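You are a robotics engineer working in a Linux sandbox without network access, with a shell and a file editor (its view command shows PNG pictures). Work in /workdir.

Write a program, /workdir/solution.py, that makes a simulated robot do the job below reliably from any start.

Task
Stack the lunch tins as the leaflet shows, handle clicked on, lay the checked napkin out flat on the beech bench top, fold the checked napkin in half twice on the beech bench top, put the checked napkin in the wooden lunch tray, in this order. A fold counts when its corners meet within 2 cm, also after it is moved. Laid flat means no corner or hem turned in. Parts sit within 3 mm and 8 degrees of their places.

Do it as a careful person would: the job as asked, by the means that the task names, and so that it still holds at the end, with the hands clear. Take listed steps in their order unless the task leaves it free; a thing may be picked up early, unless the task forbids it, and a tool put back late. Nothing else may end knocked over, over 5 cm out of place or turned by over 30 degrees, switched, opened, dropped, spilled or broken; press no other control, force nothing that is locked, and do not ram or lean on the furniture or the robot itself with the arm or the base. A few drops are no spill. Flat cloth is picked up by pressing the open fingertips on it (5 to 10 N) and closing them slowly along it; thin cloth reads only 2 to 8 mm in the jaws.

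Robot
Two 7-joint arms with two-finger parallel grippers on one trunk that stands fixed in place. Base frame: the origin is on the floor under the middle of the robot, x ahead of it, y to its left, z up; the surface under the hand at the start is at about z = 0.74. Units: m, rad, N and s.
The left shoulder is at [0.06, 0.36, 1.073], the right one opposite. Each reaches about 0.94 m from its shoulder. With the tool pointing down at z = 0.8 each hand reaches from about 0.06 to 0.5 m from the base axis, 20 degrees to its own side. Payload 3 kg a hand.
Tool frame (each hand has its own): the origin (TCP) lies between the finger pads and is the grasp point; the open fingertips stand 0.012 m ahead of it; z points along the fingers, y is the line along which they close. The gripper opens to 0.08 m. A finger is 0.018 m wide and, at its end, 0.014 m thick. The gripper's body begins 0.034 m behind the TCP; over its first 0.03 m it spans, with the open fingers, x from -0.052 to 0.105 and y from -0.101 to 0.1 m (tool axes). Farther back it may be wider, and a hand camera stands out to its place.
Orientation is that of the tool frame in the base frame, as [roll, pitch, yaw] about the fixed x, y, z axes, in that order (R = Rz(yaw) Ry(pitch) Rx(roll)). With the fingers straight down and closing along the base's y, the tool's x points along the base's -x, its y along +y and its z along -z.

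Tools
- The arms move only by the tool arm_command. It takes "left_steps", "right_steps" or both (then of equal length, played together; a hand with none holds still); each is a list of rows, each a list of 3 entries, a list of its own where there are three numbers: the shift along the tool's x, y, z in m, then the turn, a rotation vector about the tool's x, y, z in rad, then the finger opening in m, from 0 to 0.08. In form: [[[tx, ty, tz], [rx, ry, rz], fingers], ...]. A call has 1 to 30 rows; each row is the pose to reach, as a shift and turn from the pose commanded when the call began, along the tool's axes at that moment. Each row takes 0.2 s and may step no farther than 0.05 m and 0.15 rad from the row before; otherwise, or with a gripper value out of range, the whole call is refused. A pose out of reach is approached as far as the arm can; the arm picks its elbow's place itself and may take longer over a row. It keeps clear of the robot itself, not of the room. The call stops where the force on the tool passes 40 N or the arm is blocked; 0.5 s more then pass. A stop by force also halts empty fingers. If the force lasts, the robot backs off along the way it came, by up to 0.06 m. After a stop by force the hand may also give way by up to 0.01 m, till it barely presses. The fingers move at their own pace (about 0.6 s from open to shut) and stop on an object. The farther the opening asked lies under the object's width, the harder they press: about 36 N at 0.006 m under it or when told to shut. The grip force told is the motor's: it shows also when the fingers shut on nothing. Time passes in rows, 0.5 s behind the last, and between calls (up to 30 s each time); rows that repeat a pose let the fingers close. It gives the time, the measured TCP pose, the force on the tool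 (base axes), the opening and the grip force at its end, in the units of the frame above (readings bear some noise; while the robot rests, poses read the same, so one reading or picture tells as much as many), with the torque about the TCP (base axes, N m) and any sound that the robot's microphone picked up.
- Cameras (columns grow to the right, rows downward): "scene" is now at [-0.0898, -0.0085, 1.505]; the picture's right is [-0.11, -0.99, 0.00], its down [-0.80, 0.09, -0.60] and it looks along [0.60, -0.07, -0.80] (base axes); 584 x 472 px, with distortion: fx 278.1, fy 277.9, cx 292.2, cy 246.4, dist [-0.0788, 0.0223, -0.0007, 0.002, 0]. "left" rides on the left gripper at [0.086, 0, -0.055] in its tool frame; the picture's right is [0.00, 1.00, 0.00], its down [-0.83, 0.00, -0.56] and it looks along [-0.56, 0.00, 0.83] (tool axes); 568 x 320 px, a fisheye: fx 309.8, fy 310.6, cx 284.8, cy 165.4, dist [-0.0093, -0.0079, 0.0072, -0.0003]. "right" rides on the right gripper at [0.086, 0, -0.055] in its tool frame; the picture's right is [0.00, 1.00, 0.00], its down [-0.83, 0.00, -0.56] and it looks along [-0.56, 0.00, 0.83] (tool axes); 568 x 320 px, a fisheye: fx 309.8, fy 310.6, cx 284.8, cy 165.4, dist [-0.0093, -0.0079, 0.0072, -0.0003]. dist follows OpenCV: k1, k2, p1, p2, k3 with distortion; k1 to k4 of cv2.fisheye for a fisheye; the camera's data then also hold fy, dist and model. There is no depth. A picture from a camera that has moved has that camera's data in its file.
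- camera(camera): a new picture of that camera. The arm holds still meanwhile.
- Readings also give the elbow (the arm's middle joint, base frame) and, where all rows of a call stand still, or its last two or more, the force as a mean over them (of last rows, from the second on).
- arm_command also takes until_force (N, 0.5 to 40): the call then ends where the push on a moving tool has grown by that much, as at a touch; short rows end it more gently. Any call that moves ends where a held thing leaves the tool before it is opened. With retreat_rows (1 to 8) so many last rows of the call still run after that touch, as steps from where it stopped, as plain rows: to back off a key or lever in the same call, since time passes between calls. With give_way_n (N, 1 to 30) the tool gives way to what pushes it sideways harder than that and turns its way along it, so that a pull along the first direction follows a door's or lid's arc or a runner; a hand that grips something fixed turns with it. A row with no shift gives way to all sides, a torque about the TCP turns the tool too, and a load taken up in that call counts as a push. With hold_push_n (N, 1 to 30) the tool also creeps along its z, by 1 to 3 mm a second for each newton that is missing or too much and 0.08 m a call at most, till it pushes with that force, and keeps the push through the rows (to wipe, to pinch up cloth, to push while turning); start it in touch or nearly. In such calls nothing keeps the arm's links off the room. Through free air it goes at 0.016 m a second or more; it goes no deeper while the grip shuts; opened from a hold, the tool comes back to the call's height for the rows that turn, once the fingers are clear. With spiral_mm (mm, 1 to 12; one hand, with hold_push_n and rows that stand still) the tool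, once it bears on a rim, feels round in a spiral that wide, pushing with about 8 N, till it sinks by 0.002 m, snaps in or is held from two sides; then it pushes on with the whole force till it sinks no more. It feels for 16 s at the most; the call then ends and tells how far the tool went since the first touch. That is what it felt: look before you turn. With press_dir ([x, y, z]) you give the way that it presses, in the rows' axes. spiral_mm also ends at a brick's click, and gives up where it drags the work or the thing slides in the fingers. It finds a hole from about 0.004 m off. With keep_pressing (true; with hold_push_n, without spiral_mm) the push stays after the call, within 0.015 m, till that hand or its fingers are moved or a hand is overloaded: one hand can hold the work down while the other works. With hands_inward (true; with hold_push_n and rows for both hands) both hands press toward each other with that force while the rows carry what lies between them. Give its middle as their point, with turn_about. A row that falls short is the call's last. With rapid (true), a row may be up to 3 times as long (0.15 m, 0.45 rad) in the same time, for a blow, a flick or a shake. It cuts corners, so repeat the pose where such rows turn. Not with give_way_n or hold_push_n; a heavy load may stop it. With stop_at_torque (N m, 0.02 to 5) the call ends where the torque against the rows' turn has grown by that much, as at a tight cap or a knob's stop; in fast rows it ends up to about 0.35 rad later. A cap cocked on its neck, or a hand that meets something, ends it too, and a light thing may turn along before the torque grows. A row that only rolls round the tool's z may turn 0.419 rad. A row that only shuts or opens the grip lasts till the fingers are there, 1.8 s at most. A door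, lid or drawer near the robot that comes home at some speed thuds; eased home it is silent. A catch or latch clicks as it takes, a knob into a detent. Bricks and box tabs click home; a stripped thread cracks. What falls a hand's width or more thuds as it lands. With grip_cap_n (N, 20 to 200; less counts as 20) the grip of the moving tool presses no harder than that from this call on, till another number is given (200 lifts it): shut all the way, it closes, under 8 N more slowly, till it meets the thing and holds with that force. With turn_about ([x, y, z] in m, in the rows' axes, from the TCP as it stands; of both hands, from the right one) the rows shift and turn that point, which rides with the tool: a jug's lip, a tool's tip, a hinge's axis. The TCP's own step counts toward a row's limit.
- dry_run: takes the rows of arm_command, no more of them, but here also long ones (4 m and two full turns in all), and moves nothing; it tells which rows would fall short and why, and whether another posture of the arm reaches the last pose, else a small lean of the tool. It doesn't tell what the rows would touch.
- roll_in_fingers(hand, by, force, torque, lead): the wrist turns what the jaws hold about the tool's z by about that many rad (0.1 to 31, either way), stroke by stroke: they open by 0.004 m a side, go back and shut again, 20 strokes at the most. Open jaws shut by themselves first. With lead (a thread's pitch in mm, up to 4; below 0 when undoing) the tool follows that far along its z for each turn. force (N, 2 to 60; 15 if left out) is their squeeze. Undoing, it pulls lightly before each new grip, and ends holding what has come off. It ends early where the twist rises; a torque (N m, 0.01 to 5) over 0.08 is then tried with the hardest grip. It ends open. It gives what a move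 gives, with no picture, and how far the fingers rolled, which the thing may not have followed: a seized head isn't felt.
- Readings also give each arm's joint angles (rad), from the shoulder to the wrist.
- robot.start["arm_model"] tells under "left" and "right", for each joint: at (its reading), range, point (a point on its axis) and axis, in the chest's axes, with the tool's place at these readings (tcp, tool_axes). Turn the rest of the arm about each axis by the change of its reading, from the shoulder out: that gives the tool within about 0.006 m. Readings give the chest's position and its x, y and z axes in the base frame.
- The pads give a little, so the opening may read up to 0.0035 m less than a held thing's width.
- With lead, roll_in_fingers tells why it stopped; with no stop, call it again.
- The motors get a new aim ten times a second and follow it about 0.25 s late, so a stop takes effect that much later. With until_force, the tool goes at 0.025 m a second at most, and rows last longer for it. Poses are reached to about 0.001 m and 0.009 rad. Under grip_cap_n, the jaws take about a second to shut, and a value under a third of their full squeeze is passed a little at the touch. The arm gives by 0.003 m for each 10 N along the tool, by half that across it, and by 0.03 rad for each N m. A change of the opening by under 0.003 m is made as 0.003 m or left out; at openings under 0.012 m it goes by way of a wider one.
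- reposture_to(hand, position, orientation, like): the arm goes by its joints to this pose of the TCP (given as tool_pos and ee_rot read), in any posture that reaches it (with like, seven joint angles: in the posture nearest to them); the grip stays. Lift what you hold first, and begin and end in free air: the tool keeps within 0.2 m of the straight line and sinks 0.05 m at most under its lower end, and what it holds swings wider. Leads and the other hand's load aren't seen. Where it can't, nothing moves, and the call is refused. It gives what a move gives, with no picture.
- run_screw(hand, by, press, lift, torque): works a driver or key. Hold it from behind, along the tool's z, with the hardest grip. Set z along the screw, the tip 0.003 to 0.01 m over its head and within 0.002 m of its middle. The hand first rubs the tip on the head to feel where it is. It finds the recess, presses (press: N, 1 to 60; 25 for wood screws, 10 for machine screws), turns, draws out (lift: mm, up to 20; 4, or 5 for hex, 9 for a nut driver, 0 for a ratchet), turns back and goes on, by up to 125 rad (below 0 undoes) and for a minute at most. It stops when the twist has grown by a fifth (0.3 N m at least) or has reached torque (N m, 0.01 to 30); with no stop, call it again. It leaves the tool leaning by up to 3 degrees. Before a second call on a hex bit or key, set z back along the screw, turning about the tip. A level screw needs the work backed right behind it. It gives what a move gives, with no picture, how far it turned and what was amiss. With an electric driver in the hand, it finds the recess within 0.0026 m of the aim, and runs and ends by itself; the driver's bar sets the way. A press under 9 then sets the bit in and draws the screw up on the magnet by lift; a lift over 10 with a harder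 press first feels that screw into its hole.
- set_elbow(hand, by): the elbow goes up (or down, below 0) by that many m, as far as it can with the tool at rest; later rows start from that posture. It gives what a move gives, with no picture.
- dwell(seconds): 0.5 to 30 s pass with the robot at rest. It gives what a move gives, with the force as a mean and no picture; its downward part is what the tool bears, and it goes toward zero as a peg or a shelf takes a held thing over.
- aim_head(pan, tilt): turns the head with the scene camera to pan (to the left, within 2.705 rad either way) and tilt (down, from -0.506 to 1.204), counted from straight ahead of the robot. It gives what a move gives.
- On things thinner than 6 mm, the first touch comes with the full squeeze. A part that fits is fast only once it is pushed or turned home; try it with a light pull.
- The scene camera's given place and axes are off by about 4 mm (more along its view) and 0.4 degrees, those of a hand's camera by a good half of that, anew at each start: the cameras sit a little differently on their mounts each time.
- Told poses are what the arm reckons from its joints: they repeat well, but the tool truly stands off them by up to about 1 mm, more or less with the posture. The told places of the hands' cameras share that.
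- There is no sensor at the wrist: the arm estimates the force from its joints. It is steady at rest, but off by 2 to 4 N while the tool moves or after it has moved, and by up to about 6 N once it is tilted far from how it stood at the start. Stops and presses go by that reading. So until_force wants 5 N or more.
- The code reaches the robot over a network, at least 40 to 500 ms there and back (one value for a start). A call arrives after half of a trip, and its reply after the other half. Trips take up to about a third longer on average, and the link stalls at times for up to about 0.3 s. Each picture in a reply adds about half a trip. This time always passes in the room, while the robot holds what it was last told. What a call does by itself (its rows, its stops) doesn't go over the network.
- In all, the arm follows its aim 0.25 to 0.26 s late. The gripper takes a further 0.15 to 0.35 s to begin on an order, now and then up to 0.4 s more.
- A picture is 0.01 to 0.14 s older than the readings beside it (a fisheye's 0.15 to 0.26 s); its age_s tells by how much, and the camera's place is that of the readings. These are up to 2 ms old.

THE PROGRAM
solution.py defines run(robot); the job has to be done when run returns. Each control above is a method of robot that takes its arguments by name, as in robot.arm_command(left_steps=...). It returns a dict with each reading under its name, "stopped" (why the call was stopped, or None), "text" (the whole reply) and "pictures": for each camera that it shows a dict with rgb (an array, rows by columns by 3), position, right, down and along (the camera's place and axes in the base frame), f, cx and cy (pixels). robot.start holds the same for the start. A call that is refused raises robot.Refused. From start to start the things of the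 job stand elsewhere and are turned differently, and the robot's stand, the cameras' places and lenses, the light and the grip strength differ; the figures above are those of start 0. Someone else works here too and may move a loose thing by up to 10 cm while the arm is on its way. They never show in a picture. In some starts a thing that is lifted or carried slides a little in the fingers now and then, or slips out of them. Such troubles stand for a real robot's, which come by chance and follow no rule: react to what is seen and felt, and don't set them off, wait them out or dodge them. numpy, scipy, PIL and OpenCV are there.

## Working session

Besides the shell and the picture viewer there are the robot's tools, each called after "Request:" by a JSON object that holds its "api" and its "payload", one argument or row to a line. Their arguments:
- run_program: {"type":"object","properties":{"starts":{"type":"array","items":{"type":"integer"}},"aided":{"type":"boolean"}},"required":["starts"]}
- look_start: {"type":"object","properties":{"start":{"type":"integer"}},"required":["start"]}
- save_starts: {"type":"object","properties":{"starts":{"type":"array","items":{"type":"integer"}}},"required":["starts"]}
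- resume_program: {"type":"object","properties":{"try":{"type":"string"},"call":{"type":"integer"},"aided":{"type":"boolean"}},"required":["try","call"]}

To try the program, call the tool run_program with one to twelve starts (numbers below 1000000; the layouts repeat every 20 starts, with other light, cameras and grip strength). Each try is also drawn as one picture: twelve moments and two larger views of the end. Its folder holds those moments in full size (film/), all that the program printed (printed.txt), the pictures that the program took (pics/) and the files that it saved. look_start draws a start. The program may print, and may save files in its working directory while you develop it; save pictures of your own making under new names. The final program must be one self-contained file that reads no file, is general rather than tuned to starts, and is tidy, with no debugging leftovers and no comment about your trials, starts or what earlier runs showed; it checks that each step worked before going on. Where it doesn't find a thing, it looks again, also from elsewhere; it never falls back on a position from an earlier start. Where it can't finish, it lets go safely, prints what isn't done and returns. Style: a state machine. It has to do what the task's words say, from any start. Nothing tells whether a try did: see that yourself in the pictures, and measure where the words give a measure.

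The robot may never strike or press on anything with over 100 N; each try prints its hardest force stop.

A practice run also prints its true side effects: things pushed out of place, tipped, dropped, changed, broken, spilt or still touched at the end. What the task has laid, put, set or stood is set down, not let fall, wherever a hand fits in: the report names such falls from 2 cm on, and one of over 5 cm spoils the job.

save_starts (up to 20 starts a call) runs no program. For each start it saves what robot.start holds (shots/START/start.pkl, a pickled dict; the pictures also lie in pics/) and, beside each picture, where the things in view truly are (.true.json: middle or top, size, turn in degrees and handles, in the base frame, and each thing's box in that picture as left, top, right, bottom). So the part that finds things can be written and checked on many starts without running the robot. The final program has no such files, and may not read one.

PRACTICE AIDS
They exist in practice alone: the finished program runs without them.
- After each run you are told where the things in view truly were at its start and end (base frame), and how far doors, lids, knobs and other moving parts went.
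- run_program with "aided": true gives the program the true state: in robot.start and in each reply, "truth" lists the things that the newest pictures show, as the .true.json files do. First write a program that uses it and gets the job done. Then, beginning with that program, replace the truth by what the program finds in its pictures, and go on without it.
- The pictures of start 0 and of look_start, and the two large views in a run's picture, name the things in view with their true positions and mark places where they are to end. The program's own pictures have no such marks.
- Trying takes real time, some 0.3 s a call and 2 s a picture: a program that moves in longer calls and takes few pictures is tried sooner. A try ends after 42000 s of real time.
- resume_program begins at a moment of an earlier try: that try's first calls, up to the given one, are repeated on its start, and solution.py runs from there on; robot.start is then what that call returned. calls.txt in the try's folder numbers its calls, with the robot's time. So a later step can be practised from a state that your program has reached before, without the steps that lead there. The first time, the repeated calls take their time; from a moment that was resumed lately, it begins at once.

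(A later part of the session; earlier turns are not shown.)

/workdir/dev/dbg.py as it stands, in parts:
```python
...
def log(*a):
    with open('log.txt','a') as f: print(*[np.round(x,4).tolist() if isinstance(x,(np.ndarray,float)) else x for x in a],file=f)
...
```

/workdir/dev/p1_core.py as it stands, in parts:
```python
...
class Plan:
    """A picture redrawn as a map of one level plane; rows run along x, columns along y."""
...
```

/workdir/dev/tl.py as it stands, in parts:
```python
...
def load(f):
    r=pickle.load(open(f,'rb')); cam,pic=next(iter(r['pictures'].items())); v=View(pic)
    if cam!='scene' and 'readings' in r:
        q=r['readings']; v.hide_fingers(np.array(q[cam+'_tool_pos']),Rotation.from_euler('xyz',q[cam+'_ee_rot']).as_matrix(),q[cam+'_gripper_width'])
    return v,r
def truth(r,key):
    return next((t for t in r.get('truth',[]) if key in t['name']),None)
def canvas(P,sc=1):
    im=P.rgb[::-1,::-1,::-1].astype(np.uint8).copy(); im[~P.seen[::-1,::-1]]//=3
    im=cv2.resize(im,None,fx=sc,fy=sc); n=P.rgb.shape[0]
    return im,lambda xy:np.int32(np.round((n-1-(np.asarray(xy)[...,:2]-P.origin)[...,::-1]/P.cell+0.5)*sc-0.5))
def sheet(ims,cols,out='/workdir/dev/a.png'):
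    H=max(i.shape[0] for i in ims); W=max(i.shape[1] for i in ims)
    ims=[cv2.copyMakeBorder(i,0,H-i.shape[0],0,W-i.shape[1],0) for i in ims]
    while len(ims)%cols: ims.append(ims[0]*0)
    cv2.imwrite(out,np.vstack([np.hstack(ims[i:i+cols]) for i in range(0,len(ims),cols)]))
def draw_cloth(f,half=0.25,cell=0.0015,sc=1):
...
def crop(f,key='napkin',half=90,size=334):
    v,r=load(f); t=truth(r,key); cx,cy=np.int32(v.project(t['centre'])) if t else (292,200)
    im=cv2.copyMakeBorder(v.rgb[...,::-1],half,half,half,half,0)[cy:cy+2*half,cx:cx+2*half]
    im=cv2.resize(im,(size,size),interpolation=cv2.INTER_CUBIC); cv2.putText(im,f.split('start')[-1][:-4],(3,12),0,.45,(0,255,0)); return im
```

```bash
cd /workdir; for s in 7 8 9 10 11; do echo == $s; grep -v -e '^square' -e '^hang' -e '^diag' -e 'tip open' runs/010_start$s/log.txt | sed -e 's/the force on the tool passed its limit/FORCE/; s/(the reading.*//' | cut -c1-150 | head -42; done
```

```text
== 7
V 3 [0.55, -0.23]
   [6 t=12.8] unfold open 0.20 top 0.825 [[574,-149,0],[527,-256,0],[601,-135,45],[466,6,27]]
first [0.5255, -0.2522] 1.7084 0.034 0.07
  pinch dt 6.5 [0.7] [('right', 0.0031, 0.7536, 9.1, 0.0)] -> [0.0031]
   [11 t=28.6] snap open 0.11 top 1.265 [[432,-60,281],[502,-100,518],[456,-34,230],[483,-60,139]]
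tip [0.4755, -0.2229] 1.3647 0.0019 0
  pinch dt 2.8 [3.5] [('left', 0.0014, 0.7552, 10.7, 0.0)] -> [0.0014]
   [18 t=45.6] stopped in row 8 (right hand): the held thing left the tool; the commanded pose is now the
TROUBLE stopped in row 8 (right hand): the held thing left the tool; the commanded pose is now the measured one
   [22 t=53.3] unfold open 0.20 top 0.793 [[391,-192,0],[385,-111,3],[444,-39,25],[433,22,0]]
first [0.3904, -0.1936] 1.4383 0.034 0.07
  pinch dt 4.5 [2.7] [('right', 0.0022, 0.7534, 11.6, 0.0)] -> [0.0022]
   [27 t=67.5] snap open 0.08 top 1.265 [[492,-106,517],[563,-76,207],[534,-28,73],[532,-68,229]]
tip [0.5372, -0.161] 1.9251 0.0036 0
  pinch dt 4.1 [2.3] [('left', 0.0019, 0.7542, 8.1, 0.0)] -> [0.0017]
   [35 t=86.0] snap open 0.12 top 1.057 [[392,-463,308],[407,-259,25],[390,24,206],[400,-176,122]]
   [39 t=95.5] apex open 0.61 top 0.789 [[709,-461,5],[425,-256,0],[608,29,0],[517,-175,5]]
apex [0.4238, -0.2572] 1.4903 1
  pinch dt 2.7 [0.9] [('right', 0.0, 0.7538, 4.6, 0.0)] -> [0.0]
   [44 t=105.4] apex open 0.61 top 0.789 [[701,-460,4],[422,-262,0],[604,31,0],[511,-176,4]]
apex [0.422, -0.2633] 1.2804 0
  pinch dt 2.7 [2.6] [('right', 0.0019, 0.7534, 23.6, 0.0)] -> [0.0019]
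  taut 0.3267 [-2.8, -0.8, -0.5] [0.9, 1.2, -1.0] 0.0017 0.0019 False
edge w 0.0017 0.0019
   [50 t=118.5] snap open 0.14 top 1.118 [[812,-343,57],[778,-407,339],[778,-61,269],[749,-66,194]]
   [54 t=128.8] run open 0.65 top 0.765 [[664,-319,0],[334,-370,0],[439,-64,0],[487,-71,0]]
relay -1
   [56 t=136.5] stopped in row 5 (right hand): FORCE at 65 N 
  pinch dt 1.8 [6.0, 1.4] [('left', 0.0156, 0.7543, 2.6, 0.0), ('right', 0.03, 0.7565, 1.3, 0.4)] -> [0.0019, 0.0]
   [61 t=144.7] run open 0.65 top 0.763 [[664,-319,0],[340,-361,0],[442,-60,0],[487,-71,0]]
relay -1
   [63 t=152.7] stopped in row 5 (right hand): FORCE at 48 N 
  pinch dt 2.5 [0.8, 0.2] [('left', 0.0163, 0.7548, 1.8, 0.0), ('right', 0.0, 0.7569, 2.2, 0.6)] -> [0.0, 0.0]
   [68 t=160.8] run open 0.64 top 0.763 [[661,-322,0],[344,-366,0],[446,-63,0],[488,-71,0]]
relay -1
  pinch dt 6.5 [1.9, 2.3] [('left', 0.0, 0.7546, 9.4, 0.0), ('right', 0.0019, 0.7568, 10.5, 0.56)] -> [0.0, 0.0019]
   [75 t=181.4] run open 0.63 top 0.762 [[652,-329,0],[366,-371,0],[452,-71,0],[482,-70,0]]
relay -1
  pinch dt 6.5 [7.8, 6.1] [('left', 0.0, 0.7548, 6.9, 0.0), ('right', 0.0026, 0.7566, 16.3, 0.4)] -> [0.0, 0.0024]
== 8
V 4 [0.55, -0.23]
   [6 t=13.8] unfold open 0.20 top 0.825 [[624,-149,0],[577,-256,0],[651,-135,45],[516,6,27]]
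first [0.5798, -0.2563] 1.668 0.04 0.08
  pinch dt 3.9 [0.5] [('right', 0.002, 0.7533, 11.4, 0.0)] -> [0.002]
   [11 t=28.2] snap open 0.12 top 1.268 [[495,-105,265],[514,-114,485],[504,-130,237],[566,-55,135]]
tip [0.5749, -0.2039] 1.5409 0.0014 1
   [17 t=47.4] stopped in row 2 (left hand): the held thing left the tool; the commanded pose is now the 
  pinch dt 6.8 [0.7] [('left', 0.0018, 0.7536, 8.4, 0.0)] -> [0.0]
tip [0.5826, -0.2043] 1.3898 0.0015 2
  pinch dt 3.9 [2.1] [('left', 0.002, 0.7532, 9.1, 0.0)] -> [0.002]
   [24 t=65.6] snap open 0.11 top 1.057 [[415,-241,104],[415,-462,271],[390,-224,101],[396,-53,291]]
   [28 t=74.7] apex open 0.42 top 0.788 [[508,-246,0],[706,-431,5],[467,-202,0],[655,-55,33]]
apex [0.4884, -0.2045] 2.5208 1
  pinch dt 6.7 [4.2] [('right', 0.003, 0.7545, 8.4, 0.0)] -> [0.002]
edge w 0.0018 0.002
   [34 t=92.7] snap open 0.13 top 1.113 [[765,-153,119],[788,-369,96],[791,-385,334],[775,-114,368]]
TROUBLE the left hand fell short
== 9
V 5 [0.55, -0.23]
   [6 t=12.7] unfold open 0.20 top 0.825 [[624,-149,0],[577,-256,0],[651,-135,45],[516,6,27]]
first [0.5804, -0.2495] 1.7401 0.03 0.06
  pinch dt 6.4 [-0.7] [('right', 0.0067, 0.7541, 8.2, 0.0)] -> [0.0018]
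   [11 t=28.9] snap open 0.13 top 1.257 [[474,-77,226],[490,-77,444],[438,-118,224],[571,-81,108]]
tip [0.5598, -0.182] 1.5353 0.0011 1
  pinch dt 3.2 [0.8] [('left', 0.0111, 0.755, 10.3, 0.0)] -> [0.0016]
   [19 t=45.7] snap open 0.18 top 1.048 [[414,-239,78],[378,-438,236],[387,-221,104],[415,-30,216]]
   [23 t=55.3] apex open 0.39 top 0.787 [[546,-217,10],[615,-405,0],[483,-203,0],[664,-48,1]]
apex [0.503, -0.1996] 2.0724 1
  pinch dt 6.4 [4.0] [('right', 0.005, 0.7548, 9.4, 0.0)] -> [0.0025]
   [27 t=69.9] stopped in row 11 (left hand): the held thing left the tool; the commanded pose is now the
TROUBLE stopped in row 11 (left hand): the held thing left the tool; the commanded pose is now the measured one
   [31 t=77.4] unfold open 0.17 top 0.796 [[695,-366,23],[684,-397,6],[713,-409,10],[734,-276,2]]
first [0.7281, -0.4121] 1.6432 0.03 0.06
  pinch dt 6.5 [-0.4] [('right', 0.0032, 0.7532, 9.4, 0.0)] -> [0.003]
   [36 t=94.2] snap open 0.10 top 1.272 [[499,-61,492],[505,-110,233],[505,-105,503],[471,-45,267]]
tip [0.4003, -0.3804] 0.9866 0.0049 1
TROUBLE the left hand fell short
   [44 t=110.1] unfold open 0.21 top 0.790 [[469,-524,4],[492,-439,2],[479,-589,5],[473,-373,0]]
first [0.5729, -0.3836] 1.8845 0.03 0.06
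  pinch dt 6.5 [5.4] [('right', 0.0067, 0.7541, 9.7, 0.0)] -> [0.0061]
   [49 t=125.1] snap open 0.11 top 1.262 [[537,-129,342],[495,-97,330],[561,-141,347],[466,-82,370]]
TROUBLE max() iterable argument is empty
   [56 t=140.2] unfold open 0.14 top 0.817 [[540,-556,4],[534,-489,5],[564,-539,15],[471,-507,12]]
first [0.6101, -0.5236] 1.5713 0.03 0.06
  pinch dt 3.4 [6.5] [('right', 0.0118, 0.7571, 9.0, 0.0)] -> [0.0118]
   [61 t=152.8] snap open 0.10 top 1.265 [[486,-98,460],[508,-50,299],[505,-99,477],[516,-152,269]]
TROUBLE max() iterable argument is empty
   [68 t=167.8] unfold open 0.17 top 0.802 [[511,-535,26],[491,-413,40],[534,-501,45],[517,-474,0]]
first [0.4946, -0.4098] 0.8781 0.03 0.06
   [70 t=175.9] stopped in row 5 (right hand): FORCE at 63 N 
  pinch dt 2.3 [0.5] [('right', 0.0016, 0.752, 1.3, 0.0)] -> [0.0016]
   [73 t=180.5] snap open 0.13 top 1.283 [[522,-158,281],[485,-68,530],[527,-79,218],[411,-61,122]]
tip [0.4164, -0.2984] 1.3012 0.0054 1
TROUBLE the left hand fell short
== 10
V 6 [0.45, -0.13]
   [6 t=11.8] unfold open 0.20 top 0.825 [[474,-49,0],[427,-156,0],[501,-35,45],[366,106,27]]
first [0.4247, -0.1542] 1.6185 0.034 0.07
  pinch dt 6.4 [0.1] [('right', 0.0029, 0.7536, 6.3, 0.0)] -> [0.0022]
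   [11 t=27.2] snap open 0.12 top 1.259 [[340,28,265],[406,-6,509],[375,40,220],[458,58,130]]
tip [0.4911, -0.1307] 1.2385 0.0024 1
  pinch dt 6.4 [1.5] [('left', 0.0065, 0.7538, 8.0, 0.0)] -> [0.0018]
   [19 t=46.2] snap open 0.21 top 1.050 [[338,-179,79],[303,-359,300],[310,-74,147],[321,83,190]]
   [23 t=53.8] apex open 0.35 top 0.786 [[451,-195,0],[579,-283,0],[504,-46,17],[525,106,0]]
apex [0.4491, -0.1916] 1.6323 0
  pinch dt 2.8 [-0.1] [('right', 0.0018, 0.7535, 7.7, 0.0)] -> [0.0018]
edge w 0.0018 0.0018
   [29 t=64.9] snap open 0.18 top 1.112 [[668,-299,341],[729,-204,77],[649,-168,358],[691,2,255]]
   [33 t=75.3] run open 0.49 top 0.772 [[202,-290,14],[538,-229,0],[246,-165,0],[378,-10,2]]
   [35 t=76.5] unfold open 0.49 top 0.772 [[202,-290,14],[538,-229,0],[246,-165,0],[378,-10,2]]
first [0.5408, -0.2295] 1.4087 0.034 0.07
  pinch dt 6.4 [-0.5] [('right', 0.0025, 0.7533, 6.0, 0.0)] -> [0.0022]
   [40 t=92.6] snap open 0.15 top 1.261 [[394,46,197],[412,10,513],[387,118,219],[342,35,62]]
tip [0.2838, -0.1184] 1.8508 0.0029 1
  pinch dt 2.7 [3.8] [('left', 0.0025, 0.7537, 11.2, 0.0)] -> [0.0025]
   [48 t=110.0] snap open 0.25 top 1.054 [[296,-129,78],[313,-342,298],[388,-95,196],[284,106,269]]
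   [52 t=117.8] apex open 0.43 top 0.802 [[418,-159,0],[587,-30,61],[624,-41,0],[556,98,0]]
apex [0.4178, -0.1585] 1.6978 0
  pinch dt 6.4 [-0.1] [('right', 0.0018, 0.7536, 8.3, 0.0)] -> [0.0018]
edge w 0.0025 0.0018
   [58 t=132.8] snap open 0.11 top 1.124 [[681,-302,355],[703,-203,71],[621,75,144],[669,39,322]]
   [62 t=148.7] run open 0.78 top 0.774 [[224,-319,0],[555,-218,5],[391,64,0],[278,-25,0]]
relay -1
TROUBLE the left hand fell short
== 11
V 7 [0.5, -0.18]
   [6 t=13.7] unfold open 0.20 top 0.825 [[524,-99,0],[477,-206,0],[551,-85,45],[416,56,27]]
first [0.4759, -0.2063] 1.6042 0.04 0.08
  pinch dt 3.7 [0.6] [('right', 0.0023, 0.7533, 8.6, 0.0)] -> [0.0023]
   [11 t=26.2] snap open 0.15 top 1.268 [[491,-40,244],[430,-41,509],[472,-30,228],[450,92,126]]
tip [0.4648, -0.1222] 1.4735 0.001 1
  pinch dt 6.4 [1.1] [('left', 0.0, 0.7537, 9.5, 0.0)] -> [0.0]
tip [0.4807, -0.1085] 1.1012 0.0034 2
   [21 t=51.2] stopped in row 5 (left hand): FORCE at 40 N 
  pinch dt 2.0 [5.3] [('left', 0.0484, 0.7524, 1.0, 0.0)] -> [0.0]
tip [0.4794, -0.1164] 1.3142 0.0013 0
  pinch dt 2.7 [-0.7] [('left', 0.002, 0.7535, 8.7, 0.0)] -> [0.002]
   [29 t=65.5] snap open 0.23 top 1.059 [[367,-220,73],[328,-395,302],[273,-193,98],[337,33,269]]
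   [33 t=74.1] apex open 0.44 top 0.788 [[500,-226,0],[642,-421,14],[432,-203,0],[597,29,15]]
apex [0.417, -0.2066] 2.0399 0
  pinch dt 3.1 [5.2] [('right', 0.0, 0.7549, 10.3, 0.0)] -> [0.0]
   [38 t=85.7] apex open 0.46 top 0.788 [[490,-213,0],[629,-416,14],[390,-186,0],[597,29,15]]
apex [0.4004, -0.1861] 1.7395 1
  pinch dt 2.6 [-0.6] [('right', 0.002, 0.7535, 4.1, 0.0)] -> [0.002]
   [43 t=99.0] stopped in row 4 (left hand): the force on the tool changed by as much as was asked; the c
  taut 0.2943 [-1.9, -0.5, 0.0] [-2.1, 2.8, 0.8] 0.002 0.002 True
edge w 0.002 0.002
   [44 t=99.0] snap open 0.14 top 1.112 [[745,-49,39],[690,-346,87],[721,-361,366],[726,-28,338]]
   [48 t=109.0] run open 0.91 top 0.761 [[656,-46,0],[529,-325,0],[269,-340,0],[322,-17,0]]
relay -1
   [50 t=117.1] stopped in row 5 (right hand): FORCE at 66 N 
  pinch dt 1.7 [0.0, -1.6] [('left', 0.0156, 0.7542, -0.9, 0.0), ('right', 0.0261, 0.7575, 0.3, 0.6)] -> [0.0, 0.002]
   [55 t=127.2] run open 0.88 top 0.768 [[652,-56,0],[517,-327,0],[276,-352,0],[323,-25,0]]
relay -1
   [57 t=134.0] stopped in row 4 (right hand): FORCE at 51 N 
  pinch dt 1.3 [-0.1, -1.2] [('left', 0.0359, 0.7543, 2.7, 0.0), ('right', 0.0363, 0.7575, -0.9, 0.6)] -> [0.0, 0.0016]
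   [62 t=144.2] run open 0.89 top 0.766 [[650,-58,0],[515,-328,0],[263,-351,0],[322,-27,0]]
relay -1
   [64 t=151.5] stopped in row 5 (right hand): FORCE at 88 N 
  pinch dt 1.5 [2.4, -0.9] [('left', 0.0226, 0.7544, 1.4, 0.0), ('right', 0.0265, 0.7575, 1.9, 0.6)] -> [0.0, 0.002]
   [69 t=160.8] run open 0.87 top 0.774 [[644,-66,0],[503,-334,0],[278,-358,0],[319,-29,0]]
relay -1
   [71 t=168.1] stopped in row 4 (right hand): FORCE at 68 N 
  pinch dt 1.4 [0.7, -0.4] [('left', 0.0359, 0.7541, 1.5, 0.0), ('right', 0.0363, 0.7568, 0.7, 0.6)] -> [0.0, 0.0]
   [76 t=178.7] run open 0.88 top 0.764 [[644,-66,0],[503,-334,0],[260,-357,0],[318,-33,0]]
relay -1
   [78 t=186.5] stopped in row 5 (right hand): FORCE at 65 N 
```

```bash
cd /workdir; ls runs/010_start3/ runs/010_start3/pics | head -70 | tr '\n' ' '; cat dev/tl.py; cat dev/m.py
```

```text
runs/010_start3/: 006_unfold.pkl 011_snap.pkl 014_tip.pkl 019_snap.pkl 023_apex.pkl 029_snap.pkl 033_run.pkl 039_snap.pkl 043_run.pkl 048_snap.pkl 051_run.pkl 055_snap.pkl 059_run.pkl 063_snap.pkl 065_snap.pkl 068_run.pkl 072_snap.pkl 074_snap.pkl 077_run.pkl calls.txt film film.png log.txt pics printed.txt solution.py  runs/010_start3/pics: 000_left.json 000_left.png 000_right.json 000_right.png 000_scene.json 000_scene.png 008_right.json 008_right.png 015_scene.json 015_scene.png 019_left.json 019_left.png 026_scene.json 026_scene.png 031_right.json 031_right.png 039_scene.json 039_scene.png 044_right.json 044_right.png 053_scene.json 053_scene.png 058_right.json 058_right.png 065_scene.json 065_scene.png 069_right.json 069_right.png 073_scene.json 073_scene.png 077_right.json 077_right.png 083_scene.json 083_scene.png 085_scene.json 085_scene.png 088_right.json 088_right.png 093_scene.json 093_scene.png 095_scene.json import sys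,pickle,glob,os
src=''.join(open('/workdir/dev/'+f).read() for f in sorted(os.listdir('/workdir/dev')) if f.startswith('p') and f[1].isdigit())
exec(compile(src,'parts','exec'))
def load(f):
    r=pickle.load(open(f,'rb')); cam,pic=next(iter(r['pictures'].items())); v=View(pic)
    if cam!='scene' and 'readings' in r:
        q=r['readings']; v.hide_fingers(np.array(q[cam+'_tool_pos']),Rotation.from_euler('xyz',q[cam+'_ee_rot']).as_matrix(),q[cam+'_gripper_width'])
    return v,r
def truth(r,key):
    return next((t for t in r.get('truth',[]) if key in t['name']),None)
def canvas(P,sc=1):
    im=P.rgb[::-1,::-1,::-1].astype(np.uint8).copy(); im[~P.seen[::-1,::-1]]//=3
    im=cv2.resize(im,None,fx=sc,fy=sc); n=P.rgb.shape[0]
    return im,lambda xy:np.int32(np.round((n-1-(np.asarray(xy)[...,:2]-P.origin)[...,::-1]/P.cell+0.5)*sc-0.5))
def sheet(ims,cols,out='/workdir/dev/a.png'):
    H=max(i.shape[0] for i in ims); W=max(i.shape[1] for i in ims)
    ims=[cv2.copyMakeBorder(i,0,H-i.shape[0],0,W-i.shape[1],0) for i in ims]
    while len(ims)%cols: ims.append(ims[0]*0)
    cv2.imwrite(out,np.vstack([np.hstack(ims[i:i+cols]) for i in range(0,len(ims),cols)]))
def draw_cloth(f,half=0.25,cell=0.0015,sc=1):
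    v,r=load(f); c=v.place+v.axes[2]*(0.74-v.place[2])/v.axes[2][2]
    P=Plan(v,c,half,0.742,cell); C=Cloth(P); im,px=canvas(P,sc)
    if len(C.outline): cv2.polylines(im,[px(C.outline)],True,(255,0,0))
    for k in C.corners():
        cv2.line(im,px(k.tip),px(k.inside(0.03)),(0,160,0),2); cv2.putText(im,'%d/%.0f'%(np.degrees(k.angle),k.flaw*1000),px(k.inside(-0.015))-[20,0],0,.4,(0,0,0))
    t=truth(r,'napkin')
    if t:
        for q in t['own_corners']: cv2.circle(im,px(q),3,(255,0,255),-1 if q[2]<0.746 else 1)
    cv2.putText(im,f.split('start')[-1][:-4]+' %.2f'%(C.area/NAPKIN**2),(3,12),0,.45,(0,255,0))
    return im
def crop(f,key='napkin',half=90,size=334):
    v,r=load(f); t=truth(r,key); cx,cy=np.int32(v.project(t['centre'])) if t else (292,200)
    im=cv2.copyMakeBorder(v.rgb[...,::-1],half,half,half,half,0)[cy:cy+2*half,cx:cx+2*half]
    im=cv2.resize(im,(size,size),interpolation=cv2.INTER_CUBIC); cv2.putText(im,f.split('start')[-1][:-4],(3,12),0,.45,(0,255,0)); return im
import sys, cv2, numpy as np
# usage: m.py out cols scale [r] files...
out=sys.argv[1]; cols=int(sys.argv[2]); sc=float(sys.argv[3]); fs=sys.argv[4:]
rot=False
if fs[0]=='r': rot=True; fs=fs[1:]
ims=[]
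for f in fs:
    im=cv2.imread(f)
    if rot and im.shape[0]==320: im=im[::-1,::-1].copy()
    im=cv2.resize(im,None,fx=sc,fy=sc,interpolation=cv2.INTER_CUBIC if sc>1 else cv2.INTER_AREA)
    cv2.putText(im,f.split('/')[-1][:-4],(3,14),0,0.45,(0,255,0),1); ims.append(im)
H=max(i.shape[0] for i in ims); W=max(i.shape[1] for i in ims)
ims=[cv2.copyMakeBorder(i,0,H-i.shape[0],0,W-i.shape[1],0) for i in ims]
while len(ims)%cols: ims.append(np.zeros_like(ims[0]))
cv2.imwrite(out,np.vstack([np.hstack(ims[i:i+cols]) for i in range(0,len(ims),cols)]))
```

```bash
cd /workdir; cat > dev/t_show.py <<'E'
from tl import *
# usage: t_show.py cols files...
ims=[]
for f in sys.argv[2:]:
    v,r=load(f)
    ims.append(crop(f,half=100,size=334) if not v.fisheye else draw_cloth(f))
sheet(ims,int(sys.argv[1]))
E
cd dev; python t_show.py 5 $(ls ../runs/010_start3/*.pkl | head -17)
```

```text
(no output)
```

View /workdir/dev/a.png

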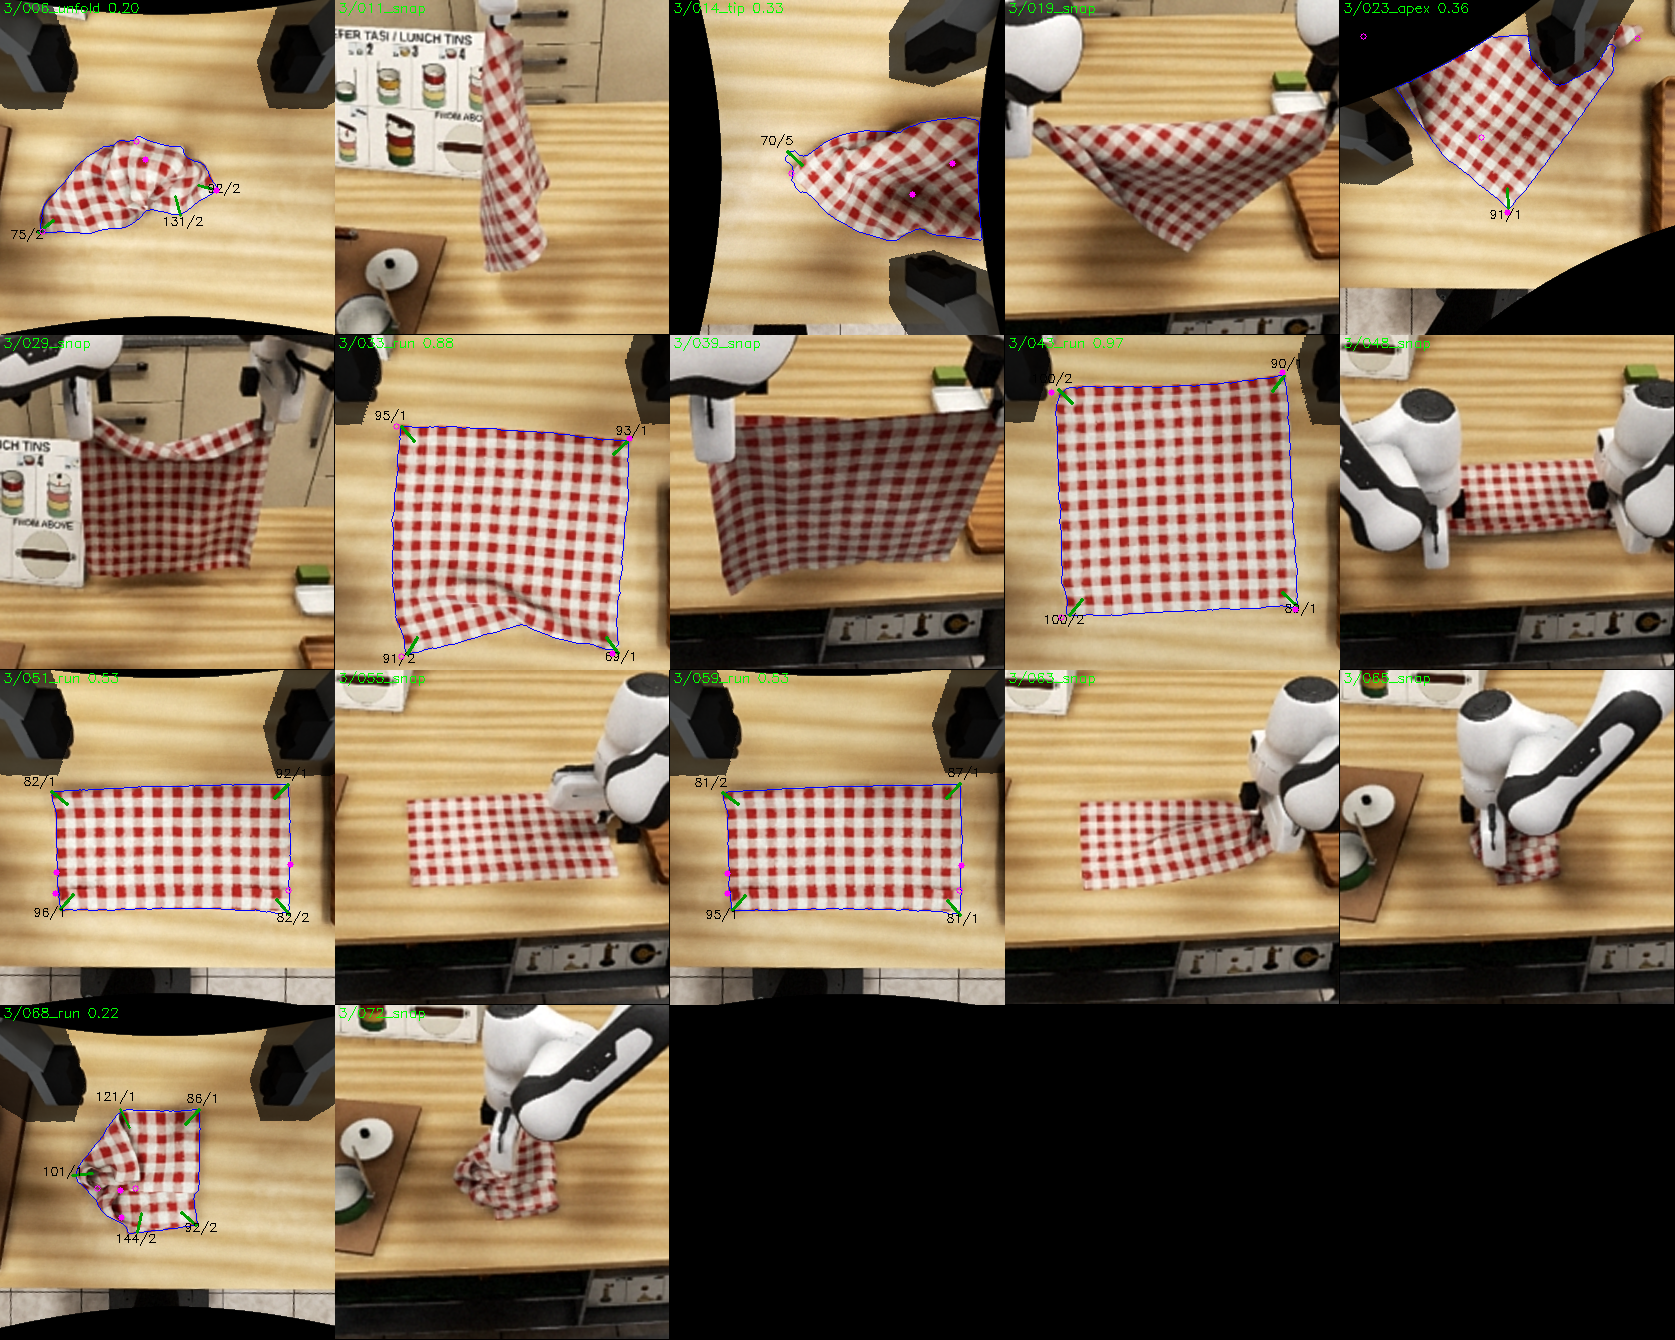

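```bash
cd /workdir/dev; cat > t_z.py <<'E'
from tl import *
ims=[]
for f,half in (('010_start3/051_run',0.19),('010_start3/068_run',0.12),('010_start3/014_tip',0.12),('010_start3/033_run',0.2)):
    v,r=load('../runs/'+f+'.pkl'); t=truth(r,'napkin'); c=np.array(t['centre'][:2]) if 'tip' not in f else np.array([0.51,-0.1])
    P=Plan(v,c,half,0.744,half/390); im,px=canvas(P)
    for q in t['own_corners']: cv2.circle(im,px(q),4,(255,0,255),1)
    ims.append(im)
print({k:v for k,v in t.items()})
sheet(ims,2)
E
python t_z.py
```

```text
{'name': 'checked napkin', 'centre': [0.509, -0.137, 0.744], 'corners': [[0.684, 0.028, 0.753], [0.339, 0.02, 0.747], [0.344, -0.296, 0.741], [0.666, -0.322, 0.741]], 'top_z': 0.773, 'own_corners': [[0.684, 0.028, 0.753], [0.666, -0.322, 0.741], [0.344, -0.296, 0.741], [0.339, 0.02, 0.747]], 'lies_open': 0.89}
```

View /workdir/dev/a.png

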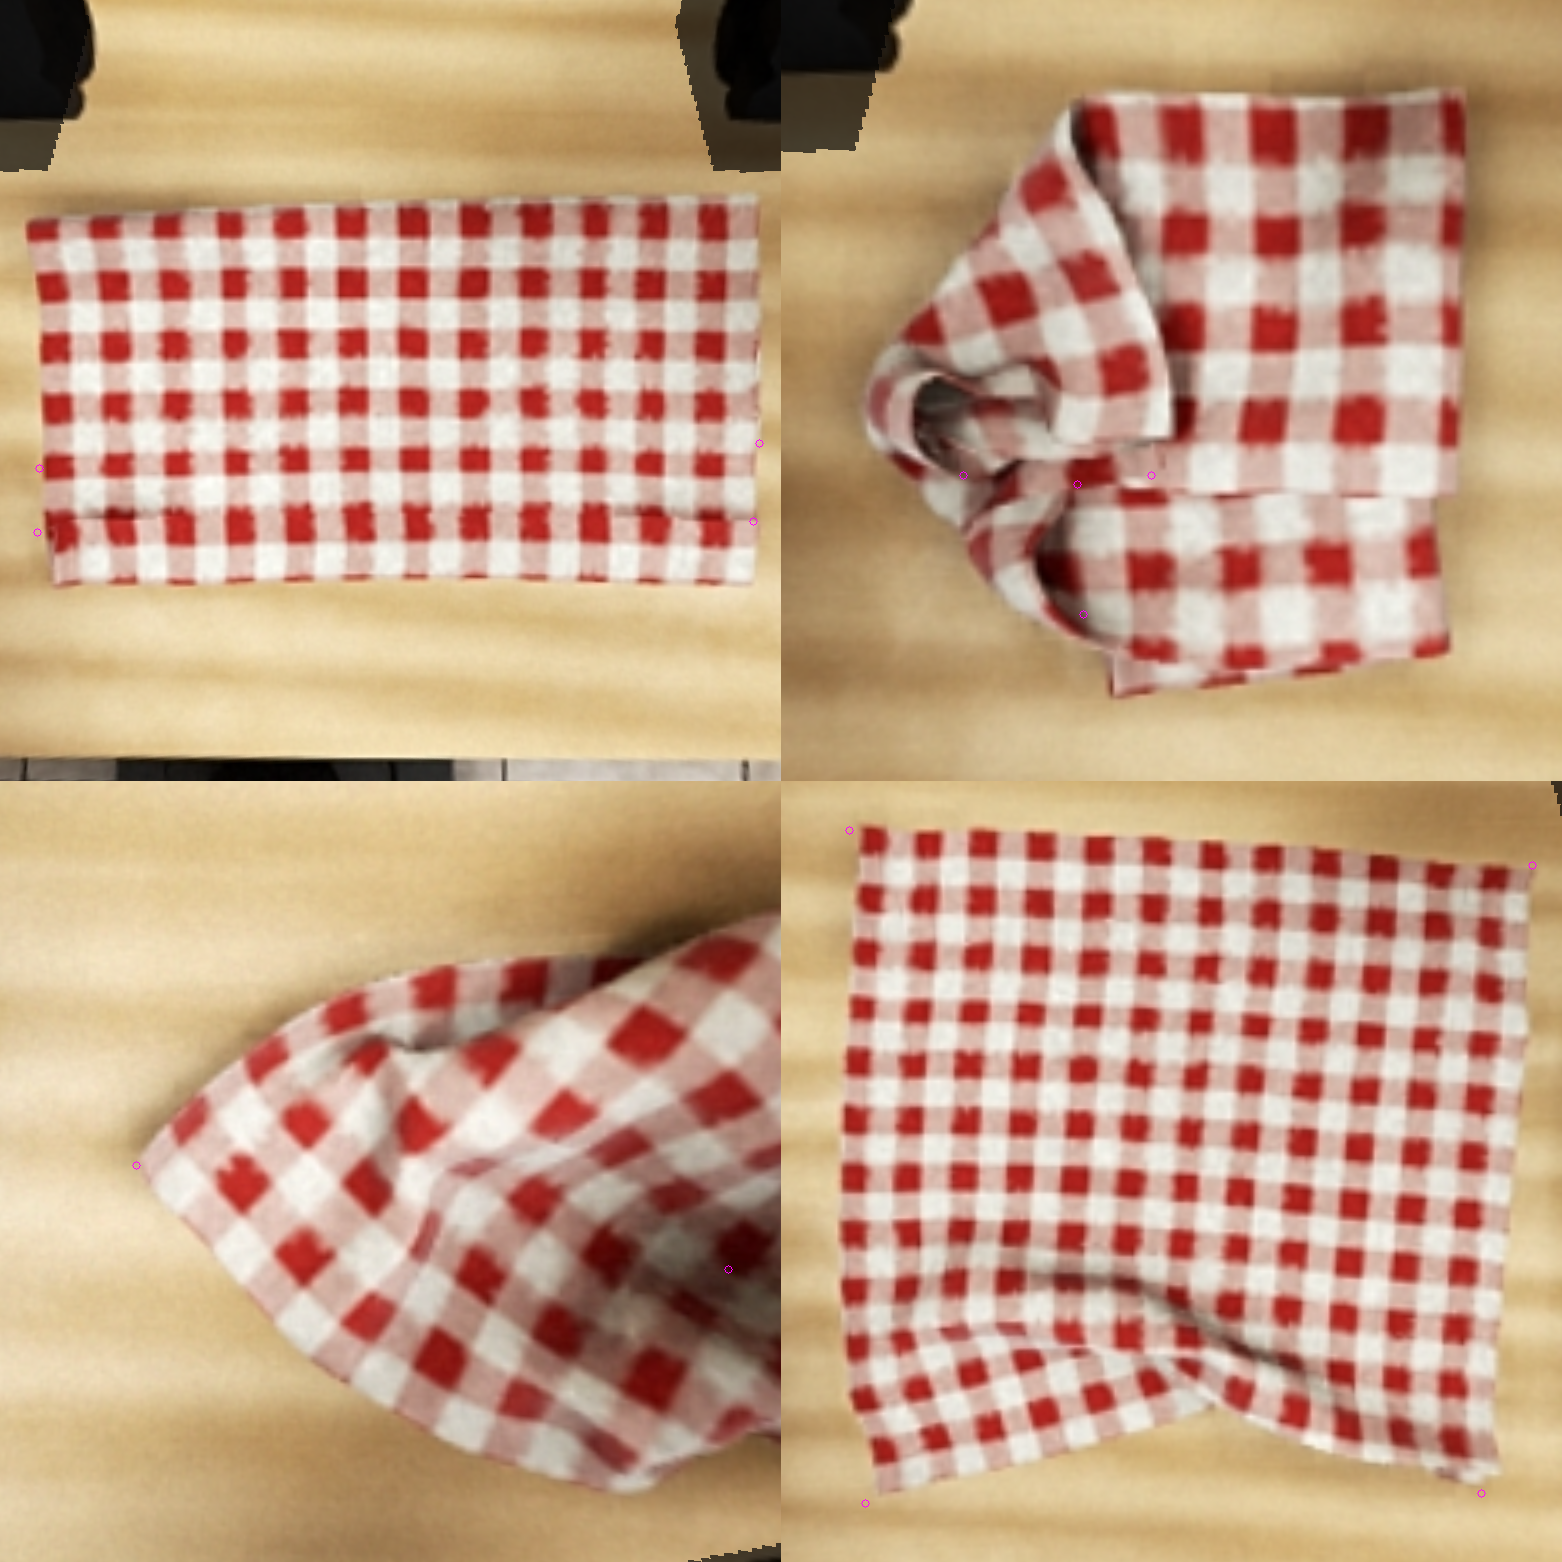

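```bash
cd /workdir; grep -l -i fold runs/009_*/log.txt; for s in $(grep -l -i 'fold1\|fold 1' runs/009_*/log.txt); do echo == $s; tail -22 $s | cut -c1-170; done | head -60; ls runs/009_start1/*.pkl | xargs -n1 basename | tr '\n' ' '
```

```text
runs/009_start0/log.txt
runs/009_start1/log.txt
runs/009_start10/log.txt
runs/009_start11/log.txt
runs/009_start13/log.txt
runs/009_start14/log.txt
runs/009_start16/log.txt
runs/009_start18/log.txt
runs/009_start3/log.txt
runs/009_start7/log.txt
runs/009_start8/log.txt
runs/009_start9/log.txt
== runs/009_start1/log.txt
  lifted [0.0018]
   [34 t=79.0] stopped in row 6 (left hand): the force on the tool changed by as much as was asked; the c
  taut 0.3038 [0.1, -6.2, -1.6] [-0.9, 3.0, 0.5] 0.0018 0.002 True
edge w 0.0018 0.002
   [35 t=79.0] snap open 0.11 top 1.115 [[766,-281,43],[749,-289,355],[752,41,367],[779,64,64]]
down w 0.0018 0.002
   [37 t=82.2] snap open 0.87 top 0.765 [[708,-316,0],[371,-289,5],[378,39,20],[724,38,0]]
   [40 t=87.3] run open 0.93 top 0.757 [[708,-316,0],[366,-294,0],[380,49,10],[724,38,0]]
square 0.978 {(-1, 'left'): ([0.379, 0.046], 89), (-1, 'right'): ([0.362, -0.3], 67), (1, 'left'): ([0.721, 0.037], 84), (1, 'right'): ([0.705, -0.316], 90)}
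  pinch dt 2.7 [('left', 0.0, np.float64(0.7535), np.float64(7.0), 0.0), ('right', 0.0018, np.float64(0.7544), np.float64(8.9), 0.0)] None
  lifted [0.0, 0.0018]
   [46 t=104.1] run open 0.95 top 0.755 [[708,-318,0],[371,-303,2],[381,52,7],[732,32,0]]
square 0.980 {(-1, 'left'): ([0.376, 0.052], 89), (-1, 'right'): ([0.368, -0.305], 84), (1, 'left'): ([0.727, 0.032], 86), (1, 'right'): ([0.704, -0.314], 79)}
  pinch dt 2.8 [('left', 0.0, np.float64(0.7536), np.float64(6.2), 0.0), ('right', 0.002, np.float64(0.7541), np.float64(6.1), 0.0)] None
  lifted [0.0, 0.002]
   [52 t=120.7] run open 0.93 top 0.759 [[710,-319,6],[376,-299,2],[394,57,3],[745,21,0]]
square 0.975 {(-1, 'left'): ([0.387, 0.056], 89), (-1, 'right'): ([0.372, -0.301], 89), (1, 'left'): ([0.74, 0.02], 84), (1, 'right'): ([0.699, -0.315], 82)}
fold1 1 1 sweep
fold1held w 0.0 0.0
   [54 t=125.4] snap open 0.93 top 0.759 [[711,-319,6],[376,-299,0],[394,57,3],[745,21,0]]
   [57 t=130.7] run open 0.93 top 0.759 [[711,-319,6],[376,-298,2],[394,57,3],[745,21,0]]
square 0.937 {(-1, 'left'): ([0.39, 0.056], 92), (-1, 'right'): ([0.362, -0.307], 65)}
006_unfold.pkl 011_unfold.pkl 016_snap.pkl 019_tip.pkl 025_snap.pkl 029_apex.pkl 035_snap.pkl 037_snap.pkl 040_run.pkl 046_run.pkl 052_run.pkl 054_snap.pkl 057_run.pkl 
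```

```bash
cd /workdir; for s in 13 14 16 18; do echo == $s; grep -v -e '^square' -e '^hang' -e '^diag' -e 'tip open' -e 'apex open' runs/010_start$s/log.txt | sed -e 's/the force on the tool passed its limit/FORCE/; s/(the reading.*//' | cut -c1-130 | head -19; done
```

```text
== 13
V 8 [0.5, -0.18]
   [6 t=13.2] unfold open 0.20 top 0.825 [[524,-99,0],[477,-206,0],[551,-85,45],[416,56,27]]
first [0.4774, -0.2044] 1.6311 0.03 0.06
  pinch dt 3.2 [-0.4] [('right', 0.0024, 0.7539, 8.4, 0.0)] -> [0.0024]
   [11 t=26.0] snap open 0.13 top 1.254 [[400,-38,247],[459,-55,510],[395,-26,222],[514,1,114]]
tip [0.5154, -0.1462] 1.5144 0.0009 2
  pinch dt 6.4 [1.5] [('left', 0.0036, 0.7532, 10.2, 0.0)] -> [0.0036]
   [19 t=46.4] snap open 0.15 top 1.054 [[363,-207,77],[358,-408,300],[340,-142,117],[367,21,275]]
apex [0.4514, -0.1946] 1.8933 0
  pinch dt 6.4 [2.9] [('right', 0.0031, 0.7543, 9.5, 0.0)] -> [0.0014]
edge w 0.0024 0.0014
   [29 t=71.2] snap open 0.14 top 1.128 [[735,-372,358],[798,-271,86],[721,-259,310],[748,-34,344]]
   [33 t=82.0] run open 0.40 top 0.777 [[317,-350,0],[595,-299,6],[358,-248,0],[356,-32,7]]
   [35 t=83.9] unfold open 0.40 top 0.777 [[317,-350,0],[595,-299,6],[358,-248,0],[356,-32,7]]
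first [0.3172, -0.351] 1.3828 0.03 0.06
   [37 t=89.9] stopped in row 5 (right hand): FORCE at 40 N 
  pinch dt 2.0 [0.3] [('right', 0.025, 0.7555, 0.5, 0.48)] -> [0.0017]
   [40 t=94.8] snap open 0.11 top 1.249 [[449,-41,491],[502,81,189],[421,-10,39],[412,37,207]]
tip [0.435, -0.0858] 1.5195 0.0007 2
== 14
V 9 [0.55, -0.13]
   [6 t=14.1] unfold open 0.20 top 0.825 [[574,-49,0],[527,-156,0],[601,-35,45],[466,106,27]]
first [0.528, -0.1535] 1.6968 0.034 0.07
  pinch dt 4.0 [0.8] [('right', 0.0022, 0.7534, 10.0, 0.0)] -> [0.0022]
   [11 t=28.8] snap open 0.14 top 1.264 [[481,13,240],[500,-19,478],[514,-12,231],[486,75,100]]
tip [0.4859, -0.0583] 1.6355 0.0009 2
  pinch dt 4.0 [0.9] [('left', 0.0022, 0.7539, 10.3, 0.0)] -> [0.0022]
   [19 t=48.5] snap open 0.21 top 1.052 [[434,-152,83],[397,-374,269],[374,-133,62],[395,98,306]]
apex [0.4672, -0.1473] 1.9848 1
  pinch dt 6.9 [3.5] [('right', 0.0036, 0.7544, 8.2, 0.0)] -> [0.002]
   [28 t=76.5] stopped in row 4 (left hand): the force on the tool changed by as much as was asked; the c
  taut 0.2951 [0.6, -2.9, -1.0] [-0.6, 4.4, -0.3] 0.0022 0.002 True
edge w 0.0022 0.002
   [29 t=76.5] snap open 0.11 top 1.111 [[762,28,69],[746,-288,94],[763,-289,344],[769,42,367]]
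   [33 t=87.3] run open 0.79 top 0.772 [[652,36,0],[566,-275,0],[337,-287,4],[355,38,0]]
relay 1
  pinch dt 6.7 [2.0, 0.9] [('left', 0.0, 0.7546, 9.4, 0.0), ('right', 0.0031, 0.754, 8.7, 0.0)] -> [0.0, 0.0022]
   [40 t=110.5] run open 0.84 top 0.770 [[667,31,0],[573,-279,0],[347,-298,5],[363,35,0]]
relay -1
== 16
V 10 [0.55, -0.23]
   [6 t=14.8] unfold open 0.18 top 0.829 [[625,-138,0],[562,-226,0],[643,-166,4],[608,7,0]]
first [0.5577, -0.229] 1.3901 0.04 0.08
   [8 t=21.5] stopped in row 5 (right hand): FORCE at 40 N 
  pinch dt 1.9 [0.7] [('right', 0.0421, 0.7523, 0.1, 0.0)] -> [0.0027]
   [11 t=26.4] snap open 0.09 top 1.279 [[503,-98,380],[487,-111,517],[501,-9,249],[495,-34,175]]
tip [0.5279, -0.2675] 1.572 0.0027 2
  pinch dt 3.2 [-0.8] [('left', 0.0027, 0.7536, 8.0, 0.12)] -> [0.0027]
   [19 t=44.5] snap open 0.26 top 1.074 [[472,-268,220],[387,-460,306],[355,-219,126],[397,-35,283]]
apex [0.5285, -0.2197] 1.2937 1
  pinch dt 2.5 [-0.2] [('right', 0.0019, 0.7531, 8.3, 0.0)] -> [0.0019]
edge w 0.0027 0.0019
   [29 t=63.4] snap open 0.13 top 1.131 [[874,-153,155],[776,-311,41],[781,-402,366],[784,-81,355]]
   [33 t=72.7] run open 0.78 top 0.769 [[630,-150,21],[698,-325,0],[355,-381,5],[320,-75,9]]
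relay -1
   [35 t=80.0] stopped in row 5 (left hand): FORCE at 47 N 
  pinch dt 2.0 [6.8, 14.4] [('left', 0.0, 0.7526, -0.3, 0.0), ('right', 0.0, 0.7618, 0.0, 0.48)] -> [0.0, 0.0]
   [40 t=87.9] run open 0.78 top 0.769 [[630,-150,21],[698,-325,0],[359,-382,8],[320,-75,9]]
relay -1
== 18
V 11 [0.5, -0.28]
   [6 t=13.3] unfold open 0.20 top 0.825 [[524,-199,0],[477,-306,0],[551,-185,45],[416,-44,27]]
first [0.4742, -0.305] 1.6419 0.03 0.06
  pinch dt 6.5 [1.5] [('right', 0.0026, 0.7536, 12.5, 0.0)] -> [0.0024]
   [11 t=29.7] snap open 0.13 top 1.257 [[507,-97,233],[438,-151,509],[428,-158,220],[382,-62,110]]
tip [0.4781, -0.2415] 1.5385 0.0008 2
  pinch dt 6.6 [2.7] [('left', 0.0027, 0.7535, 11.0, 0.0)] -> [0.0026]
   [19 t=54.5] snap open 0.14 top 1.063 [[353,-194,115],[344,-492,281],[308,-226,87],[348,-53,258]]
apex [0.393, -0.175] 0.6538 1
  pinch dt 2.3 [5.8] [('right', 0.0, 0.7537, 7.5, 0.0)] -> [0.0]
TROUBLE the right hand fell short
   [31 t=78.0] unfold open 0.33 top 0.805 [[442,-137,0],[663,-246,0],[393,-186,2],[591,-59,0]]
first [0.3911, -0.1857] 1.4096 0.03 0.06
  pinch dt 6.5 [1.0] [('right', 0.0024, 0.7533, 6.9, 0.0)] -> [0.0024]
   [36 t=93.4] snap open 0.13 top 1.254 [[464,-52,63],[454,-73,202],[453,-159,510],[462,-61,204]]
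tip [0.5249, -0.1669] 1.3394 0.0038 2
  pinch dt 2.5 [6.0] [('left', 0.0015, 0.7525, 9.4, 0.0)] -> [0.0017]
   [44 t=110.5] snap open 0.21 top 1.045 [[351,-71,284],[350,-296,31],[354,-515,302],[351,-295,34]]
apex [0.3873, -0.2947] 1.5828 1
```

```bash
cd /workdir/dev; python - <<'E'
from tl import *
import re
ims=[]
for s in [0,1,7,8,10,11,13,14,16,18]:
    L=open(f'../runs/010_start{s}/log.txt').read().split('\n')
    n=0
    for i,l in enumerate(L):
        if l.startswith('edge') and n<(2 if s in(0,1,10,14,18) else 1):
            k=int(re.search(r'\[(\d+) t',L[i+1]).group(1)); f=f'../runs/010_start{s}/{k:03d}_snap.pkl'
            nxt=[g for g in sorted(glob.glob(f'../runs/010_start{s}/*.pkl')) if g>f]
            if nxt: ims+= [crop(f,half=105,size=300),cv2.resize(draw_cloth(nxt[0],half=0.28),(300,300))]; n+=1
sheet(ims[:30],6)
E
```

```text
(no output)
```

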